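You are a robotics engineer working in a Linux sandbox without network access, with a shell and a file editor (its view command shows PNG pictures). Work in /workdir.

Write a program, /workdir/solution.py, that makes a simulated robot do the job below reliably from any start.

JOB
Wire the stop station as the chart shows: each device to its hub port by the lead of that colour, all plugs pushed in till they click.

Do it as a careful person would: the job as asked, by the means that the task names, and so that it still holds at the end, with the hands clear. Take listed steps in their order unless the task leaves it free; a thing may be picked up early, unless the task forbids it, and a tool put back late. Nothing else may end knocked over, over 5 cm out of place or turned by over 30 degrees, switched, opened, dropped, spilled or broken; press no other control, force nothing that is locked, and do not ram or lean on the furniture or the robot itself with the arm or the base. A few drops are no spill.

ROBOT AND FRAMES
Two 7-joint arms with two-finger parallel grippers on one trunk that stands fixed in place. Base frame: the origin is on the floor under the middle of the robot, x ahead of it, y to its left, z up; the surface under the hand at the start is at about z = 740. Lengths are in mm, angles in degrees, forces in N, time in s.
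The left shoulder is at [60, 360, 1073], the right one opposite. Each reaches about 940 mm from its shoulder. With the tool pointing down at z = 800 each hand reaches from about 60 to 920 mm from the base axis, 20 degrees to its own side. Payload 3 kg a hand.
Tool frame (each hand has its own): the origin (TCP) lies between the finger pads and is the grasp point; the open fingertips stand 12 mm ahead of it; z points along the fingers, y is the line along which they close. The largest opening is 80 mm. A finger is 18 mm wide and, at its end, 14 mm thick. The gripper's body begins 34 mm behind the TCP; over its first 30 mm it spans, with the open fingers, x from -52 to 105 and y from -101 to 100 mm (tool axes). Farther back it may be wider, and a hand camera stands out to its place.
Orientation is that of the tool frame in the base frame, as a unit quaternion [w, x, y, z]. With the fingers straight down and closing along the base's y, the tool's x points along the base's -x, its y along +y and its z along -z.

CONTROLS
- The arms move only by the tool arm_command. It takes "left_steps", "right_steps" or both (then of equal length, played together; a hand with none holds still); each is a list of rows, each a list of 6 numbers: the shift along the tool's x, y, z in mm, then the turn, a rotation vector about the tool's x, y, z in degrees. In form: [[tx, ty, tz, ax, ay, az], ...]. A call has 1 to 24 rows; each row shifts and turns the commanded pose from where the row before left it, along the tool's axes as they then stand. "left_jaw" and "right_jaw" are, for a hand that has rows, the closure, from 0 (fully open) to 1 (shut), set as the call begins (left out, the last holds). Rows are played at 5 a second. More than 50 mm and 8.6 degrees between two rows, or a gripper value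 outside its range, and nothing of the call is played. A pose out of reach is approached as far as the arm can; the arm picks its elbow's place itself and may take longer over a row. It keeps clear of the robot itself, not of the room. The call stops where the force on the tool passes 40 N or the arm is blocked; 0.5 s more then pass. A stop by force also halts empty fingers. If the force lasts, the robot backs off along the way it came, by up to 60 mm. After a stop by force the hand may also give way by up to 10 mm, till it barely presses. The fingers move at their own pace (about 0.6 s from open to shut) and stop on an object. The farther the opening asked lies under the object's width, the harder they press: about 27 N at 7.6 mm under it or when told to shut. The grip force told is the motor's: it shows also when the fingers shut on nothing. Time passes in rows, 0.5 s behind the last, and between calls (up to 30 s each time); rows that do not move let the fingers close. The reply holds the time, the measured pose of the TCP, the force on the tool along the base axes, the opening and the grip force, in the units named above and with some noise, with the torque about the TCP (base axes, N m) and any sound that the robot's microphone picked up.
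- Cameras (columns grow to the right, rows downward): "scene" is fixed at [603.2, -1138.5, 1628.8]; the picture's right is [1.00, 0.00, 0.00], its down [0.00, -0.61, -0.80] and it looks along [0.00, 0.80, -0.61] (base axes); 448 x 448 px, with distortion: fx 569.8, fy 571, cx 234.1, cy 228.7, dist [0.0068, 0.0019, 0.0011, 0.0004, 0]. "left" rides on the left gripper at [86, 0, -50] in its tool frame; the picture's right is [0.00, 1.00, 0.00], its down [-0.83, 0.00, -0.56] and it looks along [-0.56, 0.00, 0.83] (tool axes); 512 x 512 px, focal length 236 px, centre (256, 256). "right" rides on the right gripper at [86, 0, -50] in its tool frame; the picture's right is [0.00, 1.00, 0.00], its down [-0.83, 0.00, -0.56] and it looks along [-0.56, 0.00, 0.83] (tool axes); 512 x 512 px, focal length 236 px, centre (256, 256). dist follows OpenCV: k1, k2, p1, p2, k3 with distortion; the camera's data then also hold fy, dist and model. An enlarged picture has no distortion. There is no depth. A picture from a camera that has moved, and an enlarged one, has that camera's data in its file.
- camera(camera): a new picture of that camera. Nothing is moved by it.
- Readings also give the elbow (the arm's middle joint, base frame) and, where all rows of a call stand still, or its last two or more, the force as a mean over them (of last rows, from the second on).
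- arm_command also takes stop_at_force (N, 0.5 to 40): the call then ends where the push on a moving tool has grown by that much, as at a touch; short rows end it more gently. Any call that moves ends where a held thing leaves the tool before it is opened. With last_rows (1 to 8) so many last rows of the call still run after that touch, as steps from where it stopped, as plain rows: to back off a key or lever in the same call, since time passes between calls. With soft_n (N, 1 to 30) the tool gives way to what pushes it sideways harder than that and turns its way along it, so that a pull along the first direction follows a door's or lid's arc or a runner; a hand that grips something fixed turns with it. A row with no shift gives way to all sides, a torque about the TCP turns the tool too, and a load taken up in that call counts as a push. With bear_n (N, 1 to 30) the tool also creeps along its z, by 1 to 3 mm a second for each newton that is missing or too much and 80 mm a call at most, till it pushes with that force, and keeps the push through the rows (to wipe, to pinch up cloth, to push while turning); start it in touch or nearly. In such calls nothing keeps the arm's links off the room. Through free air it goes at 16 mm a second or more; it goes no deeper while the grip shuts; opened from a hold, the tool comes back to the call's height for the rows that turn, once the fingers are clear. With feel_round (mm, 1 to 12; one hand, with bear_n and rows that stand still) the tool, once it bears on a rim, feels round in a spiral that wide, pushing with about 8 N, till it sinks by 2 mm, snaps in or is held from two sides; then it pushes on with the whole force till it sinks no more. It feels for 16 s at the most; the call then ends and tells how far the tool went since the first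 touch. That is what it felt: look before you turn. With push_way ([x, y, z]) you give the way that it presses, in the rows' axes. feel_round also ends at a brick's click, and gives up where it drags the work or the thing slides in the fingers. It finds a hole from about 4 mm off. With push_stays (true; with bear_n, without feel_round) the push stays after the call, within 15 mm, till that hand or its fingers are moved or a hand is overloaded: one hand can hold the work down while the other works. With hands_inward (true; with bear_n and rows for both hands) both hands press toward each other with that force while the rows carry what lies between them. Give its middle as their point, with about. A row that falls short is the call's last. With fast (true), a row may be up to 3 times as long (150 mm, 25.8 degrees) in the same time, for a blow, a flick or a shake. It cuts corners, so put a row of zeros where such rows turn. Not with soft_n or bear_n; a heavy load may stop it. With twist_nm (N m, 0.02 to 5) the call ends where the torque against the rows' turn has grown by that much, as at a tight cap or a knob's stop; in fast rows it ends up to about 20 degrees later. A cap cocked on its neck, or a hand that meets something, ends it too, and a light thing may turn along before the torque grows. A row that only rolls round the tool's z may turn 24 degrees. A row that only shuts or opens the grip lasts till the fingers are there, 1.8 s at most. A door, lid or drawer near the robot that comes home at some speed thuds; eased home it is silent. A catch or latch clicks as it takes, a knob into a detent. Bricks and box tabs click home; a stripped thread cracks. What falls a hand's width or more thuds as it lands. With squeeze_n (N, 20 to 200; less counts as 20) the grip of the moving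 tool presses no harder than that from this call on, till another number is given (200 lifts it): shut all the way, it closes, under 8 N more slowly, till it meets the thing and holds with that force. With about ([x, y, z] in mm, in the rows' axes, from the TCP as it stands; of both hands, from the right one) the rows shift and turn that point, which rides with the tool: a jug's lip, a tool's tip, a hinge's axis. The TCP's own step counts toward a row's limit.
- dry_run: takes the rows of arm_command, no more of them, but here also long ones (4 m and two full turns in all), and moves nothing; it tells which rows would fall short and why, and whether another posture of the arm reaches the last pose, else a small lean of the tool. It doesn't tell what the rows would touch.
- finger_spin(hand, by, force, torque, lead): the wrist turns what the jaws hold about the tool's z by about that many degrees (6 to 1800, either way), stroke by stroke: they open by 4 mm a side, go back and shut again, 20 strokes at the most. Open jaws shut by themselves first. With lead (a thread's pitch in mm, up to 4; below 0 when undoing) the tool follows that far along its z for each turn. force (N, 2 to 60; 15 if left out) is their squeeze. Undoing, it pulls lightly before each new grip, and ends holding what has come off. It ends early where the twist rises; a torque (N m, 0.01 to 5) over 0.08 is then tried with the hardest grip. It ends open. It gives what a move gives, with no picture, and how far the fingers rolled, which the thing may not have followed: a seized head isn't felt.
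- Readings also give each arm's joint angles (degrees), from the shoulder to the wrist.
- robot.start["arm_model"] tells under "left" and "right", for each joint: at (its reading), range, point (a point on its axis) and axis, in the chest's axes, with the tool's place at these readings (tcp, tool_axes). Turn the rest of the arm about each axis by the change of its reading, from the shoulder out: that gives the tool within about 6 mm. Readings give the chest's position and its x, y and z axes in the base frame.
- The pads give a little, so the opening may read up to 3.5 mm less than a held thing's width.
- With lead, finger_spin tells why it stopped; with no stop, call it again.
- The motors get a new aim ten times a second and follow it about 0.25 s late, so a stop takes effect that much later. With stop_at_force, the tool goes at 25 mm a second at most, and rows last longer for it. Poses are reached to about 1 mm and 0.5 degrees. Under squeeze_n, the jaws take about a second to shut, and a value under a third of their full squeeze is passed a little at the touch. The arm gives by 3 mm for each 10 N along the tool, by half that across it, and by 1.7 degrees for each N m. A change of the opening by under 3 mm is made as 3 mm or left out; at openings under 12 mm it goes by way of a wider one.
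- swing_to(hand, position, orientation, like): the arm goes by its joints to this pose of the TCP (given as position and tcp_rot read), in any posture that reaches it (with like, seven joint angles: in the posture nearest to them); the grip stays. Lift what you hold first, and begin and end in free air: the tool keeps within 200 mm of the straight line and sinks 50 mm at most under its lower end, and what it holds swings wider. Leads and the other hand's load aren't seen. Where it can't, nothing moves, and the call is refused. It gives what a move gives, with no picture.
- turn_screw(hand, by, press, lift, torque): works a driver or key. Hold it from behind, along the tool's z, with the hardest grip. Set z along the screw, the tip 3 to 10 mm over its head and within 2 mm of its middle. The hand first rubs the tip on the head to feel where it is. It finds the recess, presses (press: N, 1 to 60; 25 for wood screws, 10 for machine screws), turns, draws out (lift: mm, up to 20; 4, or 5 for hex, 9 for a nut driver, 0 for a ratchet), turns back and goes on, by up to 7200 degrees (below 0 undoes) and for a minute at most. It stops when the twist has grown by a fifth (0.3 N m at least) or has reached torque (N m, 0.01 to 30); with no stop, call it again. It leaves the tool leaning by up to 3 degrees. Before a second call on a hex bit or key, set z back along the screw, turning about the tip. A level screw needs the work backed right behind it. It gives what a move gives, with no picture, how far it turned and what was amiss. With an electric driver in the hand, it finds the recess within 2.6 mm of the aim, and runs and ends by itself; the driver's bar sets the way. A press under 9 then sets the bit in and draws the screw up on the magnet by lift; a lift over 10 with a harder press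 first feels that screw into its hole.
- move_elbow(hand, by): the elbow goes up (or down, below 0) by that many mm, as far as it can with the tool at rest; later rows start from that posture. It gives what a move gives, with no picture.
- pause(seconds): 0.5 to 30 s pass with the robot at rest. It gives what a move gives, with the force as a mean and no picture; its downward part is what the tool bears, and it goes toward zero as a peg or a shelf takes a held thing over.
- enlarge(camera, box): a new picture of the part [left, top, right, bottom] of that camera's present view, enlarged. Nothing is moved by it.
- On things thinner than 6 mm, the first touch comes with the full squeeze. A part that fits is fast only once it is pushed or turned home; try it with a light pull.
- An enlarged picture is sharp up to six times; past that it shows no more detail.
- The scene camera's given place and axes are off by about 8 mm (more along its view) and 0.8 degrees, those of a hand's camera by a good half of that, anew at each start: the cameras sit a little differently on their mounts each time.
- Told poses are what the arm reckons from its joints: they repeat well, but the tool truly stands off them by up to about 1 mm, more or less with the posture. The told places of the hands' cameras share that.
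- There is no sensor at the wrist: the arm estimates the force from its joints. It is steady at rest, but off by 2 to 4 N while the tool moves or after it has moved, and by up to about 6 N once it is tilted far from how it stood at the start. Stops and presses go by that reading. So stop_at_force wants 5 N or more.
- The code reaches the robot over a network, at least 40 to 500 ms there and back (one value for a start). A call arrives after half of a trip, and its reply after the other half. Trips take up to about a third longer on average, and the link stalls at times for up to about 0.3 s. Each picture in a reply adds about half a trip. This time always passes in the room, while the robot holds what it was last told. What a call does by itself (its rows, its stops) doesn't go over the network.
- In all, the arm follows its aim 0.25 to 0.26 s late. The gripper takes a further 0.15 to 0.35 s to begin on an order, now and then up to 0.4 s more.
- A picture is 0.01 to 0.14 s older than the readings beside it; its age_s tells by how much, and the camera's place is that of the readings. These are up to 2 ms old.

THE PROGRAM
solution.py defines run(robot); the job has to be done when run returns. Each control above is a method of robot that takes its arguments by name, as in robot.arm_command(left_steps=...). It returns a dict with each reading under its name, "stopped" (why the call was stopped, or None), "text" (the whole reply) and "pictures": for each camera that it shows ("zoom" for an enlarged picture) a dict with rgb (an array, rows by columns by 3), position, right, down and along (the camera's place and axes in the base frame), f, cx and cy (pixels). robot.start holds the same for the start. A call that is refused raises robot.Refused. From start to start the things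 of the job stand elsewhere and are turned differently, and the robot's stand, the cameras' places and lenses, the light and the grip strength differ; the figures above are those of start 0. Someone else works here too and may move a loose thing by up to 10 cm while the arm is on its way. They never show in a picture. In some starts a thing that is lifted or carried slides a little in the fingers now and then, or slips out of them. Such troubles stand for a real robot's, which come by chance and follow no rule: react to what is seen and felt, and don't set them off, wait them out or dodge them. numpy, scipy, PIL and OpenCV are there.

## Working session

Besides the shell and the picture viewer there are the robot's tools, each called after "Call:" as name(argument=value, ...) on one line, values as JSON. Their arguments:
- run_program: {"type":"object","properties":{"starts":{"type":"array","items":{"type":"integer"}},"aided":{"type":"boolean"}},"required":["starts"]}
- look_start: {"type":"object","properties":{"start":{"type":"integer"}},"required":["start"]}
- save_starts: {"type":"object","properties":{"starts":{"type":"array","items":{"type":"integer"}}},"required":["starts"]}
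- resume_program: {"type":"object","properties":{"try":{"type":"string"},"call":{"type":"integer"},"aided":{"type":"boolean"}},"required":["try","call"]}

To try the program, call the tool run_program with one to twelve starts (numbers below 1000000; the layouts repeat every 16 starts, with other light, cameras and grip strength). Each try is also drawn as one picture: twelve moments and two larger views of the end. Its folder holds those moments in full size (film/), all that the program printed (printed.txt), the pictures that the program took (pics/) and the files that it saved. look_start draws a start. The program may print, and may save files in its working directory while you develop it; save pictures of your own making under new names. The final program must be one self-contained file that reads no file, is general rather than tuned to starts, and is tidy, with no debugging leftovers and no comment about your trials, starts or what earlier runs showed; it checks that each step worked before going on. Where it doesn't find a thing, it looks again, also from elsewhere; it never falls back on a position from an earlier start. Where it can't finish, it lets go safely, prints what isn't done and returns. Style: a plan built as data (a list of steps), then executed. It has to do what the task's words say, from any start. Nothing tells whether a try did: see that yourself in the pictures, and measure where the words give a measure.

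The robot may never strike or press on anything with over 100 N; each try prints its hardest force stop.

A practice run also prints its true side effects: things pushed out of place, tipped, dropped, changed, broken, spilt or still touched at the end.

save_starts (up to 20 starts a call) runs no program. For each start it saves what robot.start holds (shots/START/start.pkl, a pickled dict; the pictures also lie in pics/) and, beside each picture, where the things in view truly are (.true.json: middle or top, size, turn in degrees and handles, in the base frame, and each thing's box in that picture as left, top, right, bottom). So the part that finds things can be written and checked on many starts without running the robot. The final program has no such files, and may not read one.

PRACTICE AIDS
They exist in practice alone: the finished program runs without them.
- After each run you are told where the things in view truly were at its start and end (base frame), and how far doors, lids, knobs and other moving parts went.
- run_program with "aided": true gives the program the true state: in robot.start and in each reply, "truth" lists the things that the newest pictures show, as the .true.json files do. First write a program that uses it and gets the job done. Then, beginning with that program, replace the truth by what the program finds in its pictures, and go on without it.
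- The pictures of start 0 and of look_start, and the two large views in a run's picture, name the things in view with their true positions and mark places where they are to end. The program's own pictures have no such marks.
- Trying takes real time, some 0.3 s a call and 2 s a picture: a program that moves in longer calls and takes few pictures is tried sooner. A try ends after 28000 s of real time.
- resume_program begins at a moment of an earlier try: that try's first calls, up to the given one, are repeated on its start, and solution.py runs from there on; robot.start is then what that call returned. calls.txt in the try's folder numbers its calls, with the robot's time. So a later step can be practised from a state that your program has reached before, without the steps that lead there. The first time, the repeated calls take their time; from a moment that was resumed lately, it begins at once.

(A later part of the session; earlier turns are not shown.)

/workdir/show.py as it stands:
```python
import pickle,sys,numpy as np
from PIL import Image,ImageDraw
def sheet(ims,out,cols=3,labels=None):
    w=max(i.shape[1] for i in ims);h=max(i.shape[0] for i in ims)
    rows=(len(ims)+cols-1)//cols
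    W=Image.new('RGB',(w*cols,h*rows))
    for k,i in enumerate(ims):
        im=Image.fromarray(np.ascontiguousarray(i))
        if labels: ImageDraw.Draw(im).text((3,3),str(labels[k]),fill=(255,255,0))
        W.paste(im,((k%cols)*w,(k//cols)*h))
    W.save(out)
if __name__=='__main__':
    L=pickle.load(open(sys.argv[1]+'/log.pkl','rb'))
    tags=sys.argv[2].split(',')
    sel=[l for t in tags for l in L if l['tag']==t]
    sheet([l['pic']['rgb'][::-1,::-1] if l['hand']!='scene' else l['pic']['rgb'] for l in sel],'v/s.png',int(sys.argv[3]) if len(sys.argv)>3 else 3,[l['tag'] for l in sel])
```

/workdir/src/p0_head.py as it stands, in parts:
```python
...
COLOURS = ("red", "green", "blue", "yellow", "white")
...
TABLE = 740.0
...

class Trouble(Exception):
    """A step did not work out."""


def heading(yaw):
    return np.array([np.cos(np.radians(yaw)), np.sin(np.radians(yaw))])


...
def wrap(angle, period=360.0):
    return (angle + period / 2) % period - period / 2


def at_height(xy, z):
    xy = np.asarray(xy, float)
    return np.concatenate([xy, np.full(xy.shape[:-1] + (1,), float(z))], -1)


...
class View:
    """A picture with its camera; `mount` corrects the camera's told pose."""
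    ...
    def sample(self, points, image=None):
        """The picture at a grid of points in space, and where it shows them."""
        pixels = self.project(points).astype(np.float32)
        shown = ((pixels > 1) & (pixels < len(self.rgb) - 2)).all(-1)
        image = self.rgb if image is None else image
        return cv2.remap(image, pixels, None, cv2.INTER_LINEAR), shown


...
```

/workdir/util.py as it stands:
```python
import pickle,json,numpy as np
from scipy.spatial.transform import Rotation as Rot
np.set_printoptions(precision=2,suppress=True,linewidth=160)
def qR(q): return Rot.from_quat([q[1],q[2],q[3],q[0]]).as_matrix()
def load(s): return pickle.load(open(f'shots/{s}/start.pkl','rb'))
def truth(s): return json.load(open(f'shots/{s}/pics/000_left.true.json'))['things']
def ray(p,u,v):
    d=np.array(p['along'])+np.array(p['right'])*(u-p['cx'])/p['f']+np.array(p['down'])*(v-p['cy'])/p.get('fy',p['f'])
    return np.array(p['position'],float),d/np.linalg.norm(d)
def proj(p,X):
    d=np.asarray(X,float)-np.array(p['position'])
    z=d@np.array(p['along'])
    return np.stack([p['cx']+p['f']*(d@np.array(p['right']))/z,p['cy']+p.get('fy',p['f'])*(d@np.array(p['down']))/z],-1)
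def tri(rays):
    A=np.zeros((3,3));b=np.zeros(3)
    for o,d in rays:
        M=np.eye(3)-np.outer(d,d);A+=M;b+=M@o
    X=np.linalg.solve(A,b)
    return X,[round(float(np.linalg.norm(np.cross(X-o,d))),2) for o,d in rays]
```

```bash
cd /workdir; cat > src/p3_leads.py <<'E'


# ---------------------------------------------------------------- leads on the table

@dataclass
class Plug:
    """A plug on the table: its middle, and the way its nose points."""
    place: np.ndarray
    yaw: float
    score: float = 1.0
    cord: np.ndarray = None     # points CORD_STEP apart, from the plug's tail on


def hue_of(colour):
    red, green, blue = np.moveaxis(np.asarray(colour), -1, 0)
    return np.degrees(np.arctan2(np.sqrt(3) * (green - blue), 2 * red - green - blue))


def colour_shares(ratio):
    """How much of each pixel each lead colour fills, from its ratio to the table."""
    chroma = ratio - ratio.mean(-1, keepdims=True)
    hue = hue_of(ratio)
    shares = {}
    for colour, tint in TINTS.items():
        pure = np.array(tint) - np.mean(tint)
        alike = np.clip((24 - np.abs(wrap(hue - hue_of(tint)))) / 8, 0, 1)
        shares[colour] = np.clip(chroma @ pure / (pure @ pure), 0, 1) * alike
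    grey = np.clip((0.36 - np.ptp(ratio, axis=-1) / ratio.max(-1)) / 0.1, 0, 1)
    shares["white"] = np.clip((ratio.min(-1) - 1.08) / 0.6, 0, 1) * grey
    return shares


def plug_pattern(points, sight):
    """Where a plug shows its colour and where its black nose.

    The points (along, across, up from the plug's middle) are looked at along
    the vectors `sight`, which span the plug's depth from near to far.
    """
    colour = np.zeros(points.shape[:-1], np.float32)
    black = np.zeros_like(colour)
    for depth in np.linspace(1, -1, 21):
        probe = points + depth * sight
        along, radius = probe[..., 0], np.hypot(probe[..., 1], probe[..., 2])
        solid = radius < np.interp(along, *PLUG_PROFILE)
        colour[solid] = (along < BODY_FRONT)[solid]
        black[solid] = (along > NUT_FRONT)[solid]
    return colour, black


def correlation(samples, pattern):
    samples = samples - samples.mean(-1, keepdims=True)
    pattern = pattern - pattern.mean()
    return samples @ pattern / (np.linalg.norm(samples, axis=-1) * np.linalg.norm(pattern) + 1e-6)


class TableMap:
    """The table from above, as the share of each lead colour in each cell."""

    def __init__(self, views, low, high, step, hidden):
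        self.low, self.step, self.views = np.array(low, float), step, views
        self.grid = np.stack(np.meshgrid(*(np.arange(a, b, step) for a, b in zip(low, high)),
                                         indexing="ij"), -1)
        cells = at_height(self.grid, TABLE + PLUG_RADIUS)
        ratio = np.ones(cells.shape, np.float32)
        nearest = np.full(cells.shape[:2], np.inf)
        for view in views:
            rgb, shown = view.sample(cells)
            shown &= ~hidden(view, cells)
            if shown.mean() < 0.02:
                continue
            filled = np.where(shown[..., None], rgb, np.median(rgb[shown], axis=0))
            small = cv2.resize(filled, None, fx=step / 3, fy=step / 3, interpolation=cv2.INTER_AREA)
            ground = cv2.resize(cv2.medianBlur(small.astype(np.uint8), 25), filled.shape[1::-1])
            distance = np.linalg.norm(cells - view.place, axis=-1)
            better = shown & (distance < nearest)
            ratio[better] = ((rgb + 2) / (ground + 2.0))[better]
            nearest[better] = distance[better]
        self.shown = np.isfinite(nearest)
        ratio = cv2.GaussianBlur(ratio, (0, 0), 0.6 / step)
        self.shares = colour_shares(ratio)
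        self.black = np.clip((0.7 - ratio.max(-1)) / 0.4, 0, 1)

    def read(self, layer, points):
        index = np.moveaxis((points - self.low) / self.step, -1, 0)
        return ndimage.map_coordinates(layer, index, order=1)

    def covered(self, colour):
        """Points that lead-sized stretches of this colour cover."""
        parts, count = ndimage.label(self.shares[colour] > 0.25, np.ones((3, 3)))
        areas = np.bincount(parts.ravel()) * self.step ** 2
        return self.grid[(parts > 0) & (areas[parts] > 70)]

    def fit_plug(self, colour, place, yaws):
        """The best match of a plug near a place, starting from these yaws."""
        local = np.stack(np.meshgrid(np.arange(-36, 35, 1.5), np.arange(-15, 15.1, 1.5), indexing="ij"), -1)
        along, across = local.reshape(-1, 2).T

        def patterns(sight):
            return [cv2.GaussianBlur(p, (0, 0), 0.8).ravel() for p in plug_pattern(at_height(local, 0), sight)]

        def score(poses, wanted):
            poses = np.atleast_2d(poses)
            ahead = heading(poses[:, 2]).T[:, None]
            points = poses[:, None, :2] + along[:, None] * ahead + across[:, None] * ahead[..., ::-1] * [-1, 1]
            return (0.8 * correlation(self.read(self.shares[colour], points), wanted[0])
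                    + 0.2 * correlation(self.read(self.black, points), wanted[1]))

        poses = np.array([[*(place + shift * heading(yaw) + aside * heading(yaw + 90)), yaw]
                          for yaw in yaws for shift in (-3, 3, 9, 15) for aside in (-3, 0, 3)])
        pose = poses[score(poses, patterns(np.array([0, 0, -PLUG_RADIUS]))).argmax()]
        camera = min((view.place for view in self.views), key=lambda p: np.linalg.norm(p[:2] - place))
        sight = Rotation.from_euler("z", -pose[2], degrees=True).apply(at_height(pose[:2], TABLE) - camera)
        wanted = patterns(sight * PLUG_RADIUS / -sight[2])
        best = optimize.minimize(lambda p: -score(p, wanted)[0], pose, method="Nelder-Mead", options=dict(
            initial_simplex=pose + np.vstack([np.zeros(3), np.diag([3, 3, 6])]), xatol=0.1, fatol=1e-3))
        return Plug(best.x[:2], wrap(best.x[2]), -best.fun)

    def plugs(self, colour):
        """The plugs of one colour, the clearest first, each with its cord."""
        size = 2 * round(4.5 / self.step) + 1
        thick = cv2.erode(self.shares[colour].astype(np.float32),
                          cv2.getStructuringElement(cv2.MORPH_ELLIPSE, (size, size)))
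        thick = cv2.GaussianBlur(thick, (0, 0), 2.5 / self.step)
        found = []
        for _ in range(6):
            if thick.max() < 0.3:
                break
            place = self.grid[np.unravel_index(thick.argmax(), thick.shape)]
            plug = self.fit_plug(colour, place, range(0, 360, 12))
            offset = self.grid - plug.place
            thick[(np.abs(offset @ heading(plug.yaw) + 5) < 22) & (np.abs(offset @ heading(plug.yaw + 90)) < 10)] = 0
            thick[np.linalg.norm(self.grid - place, axis=-1) < 8] = 0
            if plug.score > PLUG_MATCH and all(np.linalg.norm(plug.place - p.place) > 11 for p in found):
                plug.cord = self.follow_cord(colour, plug)
                found.append(plug)
        return sorted(found, key=lambda plug: -plug.score)[:2]

    def follow_cord(self, colour, plug):
        """Follows the cord from a plug for as long as it is seen."""
        turns = np.arange(-32, 33, 4.0)
        point, way = plug.place - PLUG_HALF * heading(plug.yaw), plug.yaw + 180
        points, seen = [point], 1
        while len(points) * CORD_STEP < 0.58 * CORD_LENGTH and len(points) - seen < 6:
            ahead = heading(way + turns).T
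            probes = point + ahead[:, None] * np.arange(3, 16, 2.0)[:, None]
            way += turns[(self.read(self.shares[colour], probes).mean(1) - 0.03 * (turns / 32) ** 2).argmax()]
            point = point + CORD_STEP * heading(way)
            section = point + np.arange(-4, 4.1)[:, None] * heading(way + 90)
            share = self.read(self.shares[colour], section)
            if share.max() > 0.2:
                point, seen = share @ section / share.sum(), len(points) + 1
            points.append(point)
        return np.array(points[:seen])
E
python3 - <<'E'
s=open('/workdir/src/p0_head.py').read()
s=s.replace('''

class Trouble''','''PLUG_RADIUS = 7.5
PLUG_HALF = 30.0
BODY_FRONT, NUT_FRONT = 10.0, 19.0              # along a plug, from its middle
PLUG_PROFILE = ([-30.1, -30, -19.1, -19, 19, 19.1, 29.5, 29.6], [2.5, 3.5, 4.5, 7.5, 7.5, 5, 5, 0])
CORD_LENGTH = 375.0
CORD_STEP = 5.0

# A lead's colour as a multiple of the table's, and how well a plug must match its pattern.
TINTS = {"red": (1.57, 0.25, 0.20), "green": (0.33, 1.23, 0.52),
         "blue": (0.25, 0.67, 1.44), "yellow": (1.95, 1.47, 0.19)}
PLUG_MATCH = 0.62


class Trouble''')
open('/workdir/src/p0_head.py','w').write(s)
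E
cat > t6.py <<'E'
import pickle,time,sys
exec(open('src/p0_head.py').read()+open('src/p1_rail.py').read()+open('src/p3_leads.py').read())
from util import truth
from show import sheet
np.set_printoptions(precision=1,suppress=True,linewidth=200)
D=pickle.load(open('cal.pkl','rb'))
ims=[]
for s in range(12):
    L={l['tag']:l for l in pickle.load(open(f'runs/011_start{s}/log.pkl','rb'))}
    V={t:View(l['pic'],l['hand'],D[s][0][l['hand']]) for t,l in L.items()}
    lab=D[s][1]; face=lab[:,0].mean()
    def hidden(view,cells):
        t=(face-view.place[0])/np.maximum(cells[...,0]-view.place[0],1e-6)
        hit=view.place+t[...,None]*(cells-view.place)
        return (t<1)&(hit[...,2]>TABLE+18)&(hit[...,1]<lab[0,1]+70)&(hit[...,1]>lab[-1,1]-70)
    t0=time.time()
    M=TableMap([V['ol'],V['or']],[face-420,-620],[face+60,620],1.5,hidden); t1=time.time()
    im=np.zeros(M.shown.shape+(3,)); im[M.shown]=50
    for c,rgb in zip(COLOURS,[(255,0,0),(0,255,0),(60,60,255),(255,255,0),(255,255,255)]): im+=M.shares[c][...,None]*np.array(rgb)*.7
    im=np.clip(im,0,255).astype(np.uint8); out=[]
    for c in COLOURS:
        P=M.plugs(c)
        T=[t for t in truth(s) if t['name']==c+' plug']
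        for p in P:
            t=min(T,key=lambda t:np.linalg.norm(t['centre'][:2]-p.place)) if T else None
            if t: 
                d=p.place-t['centre'][:2]
                out.append('%s %.2f %.0f %.0f %.0f'%(c[0],p.score,d@heading(p.yaw),d@heading(p.yaw+90),wrap(p.yaw-t['yaw']-90,180)))
            q=lambda x:((x-M.low)/M.step)[...,::-1].round().astype(np.int32)
            cv2.polylines(im,[q(p.cord)],False,(255,0,255),1); cv2.line(im,q(p.place),q(p.place+30*heading(p.yaw)),(0,255,255),2)
    print(s,len(out),'|'.join(out),'t %.1f %.1f'%(t1-t0,time.time()-t1))
    ims.append(im[::-1,::-1][:,40:-40])
sheet(ims,'v/s.png',2,list(range(12)))
E
python3 t6.py
```

```text
0 10 r 0.86 -1 -1 1|r 0.84 -2 -0 3|g 0.96 -1 -1 0|g 0.96 -0 -1 -0|b 0.95 -2 -1 2|b 0.93 -1 -1 1|y 0.94 -2 -0 0|y 0.87 -4 0 1|w 0.93 1 -2 1|w 0.84 -0 -2 -0 t 0.2 0.5
1 10 r 0.95 -2 -1 0|r 0.93 -2 0 1|g 0.95 -3 -1 0|g 0.92 -4 -2 -0|b 0.93 -2 -0 1|b 0.91 -2 0 2|y 0.97 -1 -0 -1|y 0.97 -2 0 0|w 0.95 -3 0 1|w 0.94 -3 0 2 t 0.2 0.5
2 10 r 0.95 1 -1 0|r 0.92 1 -1 2|g 0.95 -1 -0 -1|g 0.94 -1 -1 -1|b 0.97 -1 -0 1|b 0.94 -2 -1 1|y 0.94 -0 0 -6|y 0.91 -1 -1 2|w 0.93 -1 -1 -1|w 0.91 -0 -0 -0 t 0.1 0.5
3 10 r 0.95 -3 2 1|r 0.95 -3 2 2|g 0.96 -3 1 0|g 0.95 -2 0 0|b 0.92 -4 1 -0|b 0.92 -2 1 1|y 0.94 -3 1 -0|y 0.93 -4 0 0|w 0.89 -2 -0 2|w 0.89 -2 -0 2 t 0.1 0.5
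4 10 r 0.93 -0 1 1|r 0.91 -2 1 1|g 0.91 -3 0 1|g 0.91 -3 -0 1|b 0.97 -1 2 0|b 0.93 -2 -0 2|y 0.96 -1 1 -0|y 0.95 -0 2 -0|w 0.93 -1 -1 0|w 0.87 1 0 1 t 0.1 0.5
5 10 r 0.94 -1 -0 -0|r 0.94 -2 -1 0|g 0.95 -2 -2 1|g 0.94 -1 -1 1|b 0.96 -1 -1 -0|b 0.91 -2 -1 1|y 0.98 -2 -1 0|y 0.97 -2 -0 0|w 0.89 -1 -2 1|w 0.85 -1 -2 1 t 0.1 0.6
6 10 r 0.93 -2 1 1|r 0.91 -2 0 1|g 0.96 2 2 -0|g 0.93 1 3 -1|b 0.96 -0 1 -0|b 0.90 0 1 1|y 0.96 -1 1 0|y 0.95 -0 1 1|w 0.87 0 0 1|w 0.87 1 1 1 t 0.1 0.5
7 10 r 0.90 -2 -0 0|r 0.90 -2 -1 1|g 0.96 -0 -1 -0|g 0.95 -1 0 -0|b 0.93 -1 -1 0|b 0.90 -1 -0 0|y 0.98 -0 -0 -1|y 0.97 0 -1 -1|w 0.94 -1 -1 1|w 0.91 0 -0 1 t 0.1 0.5
8 10 r 0.95 -0 0 -0|r 0.93 -2 0 -0|g 0.96 -1 -0 1|g 0.95 -0 -1 1|b 0.96 -1 -1 2|b 0.94 -1 -0 1|y 0.96 -0 1 -0|y 0.96 0 1 -1|w 0.94 -1 -0 0|w 0.92 -1 -0 1 t 0.1 0.5
9 10 r 0.97 -1 1 1|r 0.93 -1 -0 1|g 0.95 -1 0 0|g 0.95 -1 -0 -0|b 0.95 -2 -0 1|b 0.93 -2 -0 2|y 0.95 -2 0 -0|y 0.94 -1 0 -0|w 0.94 -1 -1 0|w 0.92 0 -1 1 t 0.1 0.7
10 10 r 0.89 -3 -1 2|r 0.79 -6 -0 2|g 0.95 -3 -1 0|g 0.93 -3 -1 0|b 0.93 -2 -1 1|b 0.92 -2 -0 2|y 0.98 -0 -2 0|y 0.97 -0 -2 0|w 0.83 0 -1 2|w 0.81 0 -1 2 t 0.1 0.5
11 10 r 0.94 -2 0 1|r 0.93 -1 -1 -0|g 0.92 -2 -0 -1|g 0.90 -2 -0 -1|b 0.94 -2 0 1|b 0.94 -1 -0 1|y 0.97 -0 -0 0|y 0.95 -1 0 -0|w 0.96 -0 -0 0|w 0.94 0 -0 1 t 0.1 0.5
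```

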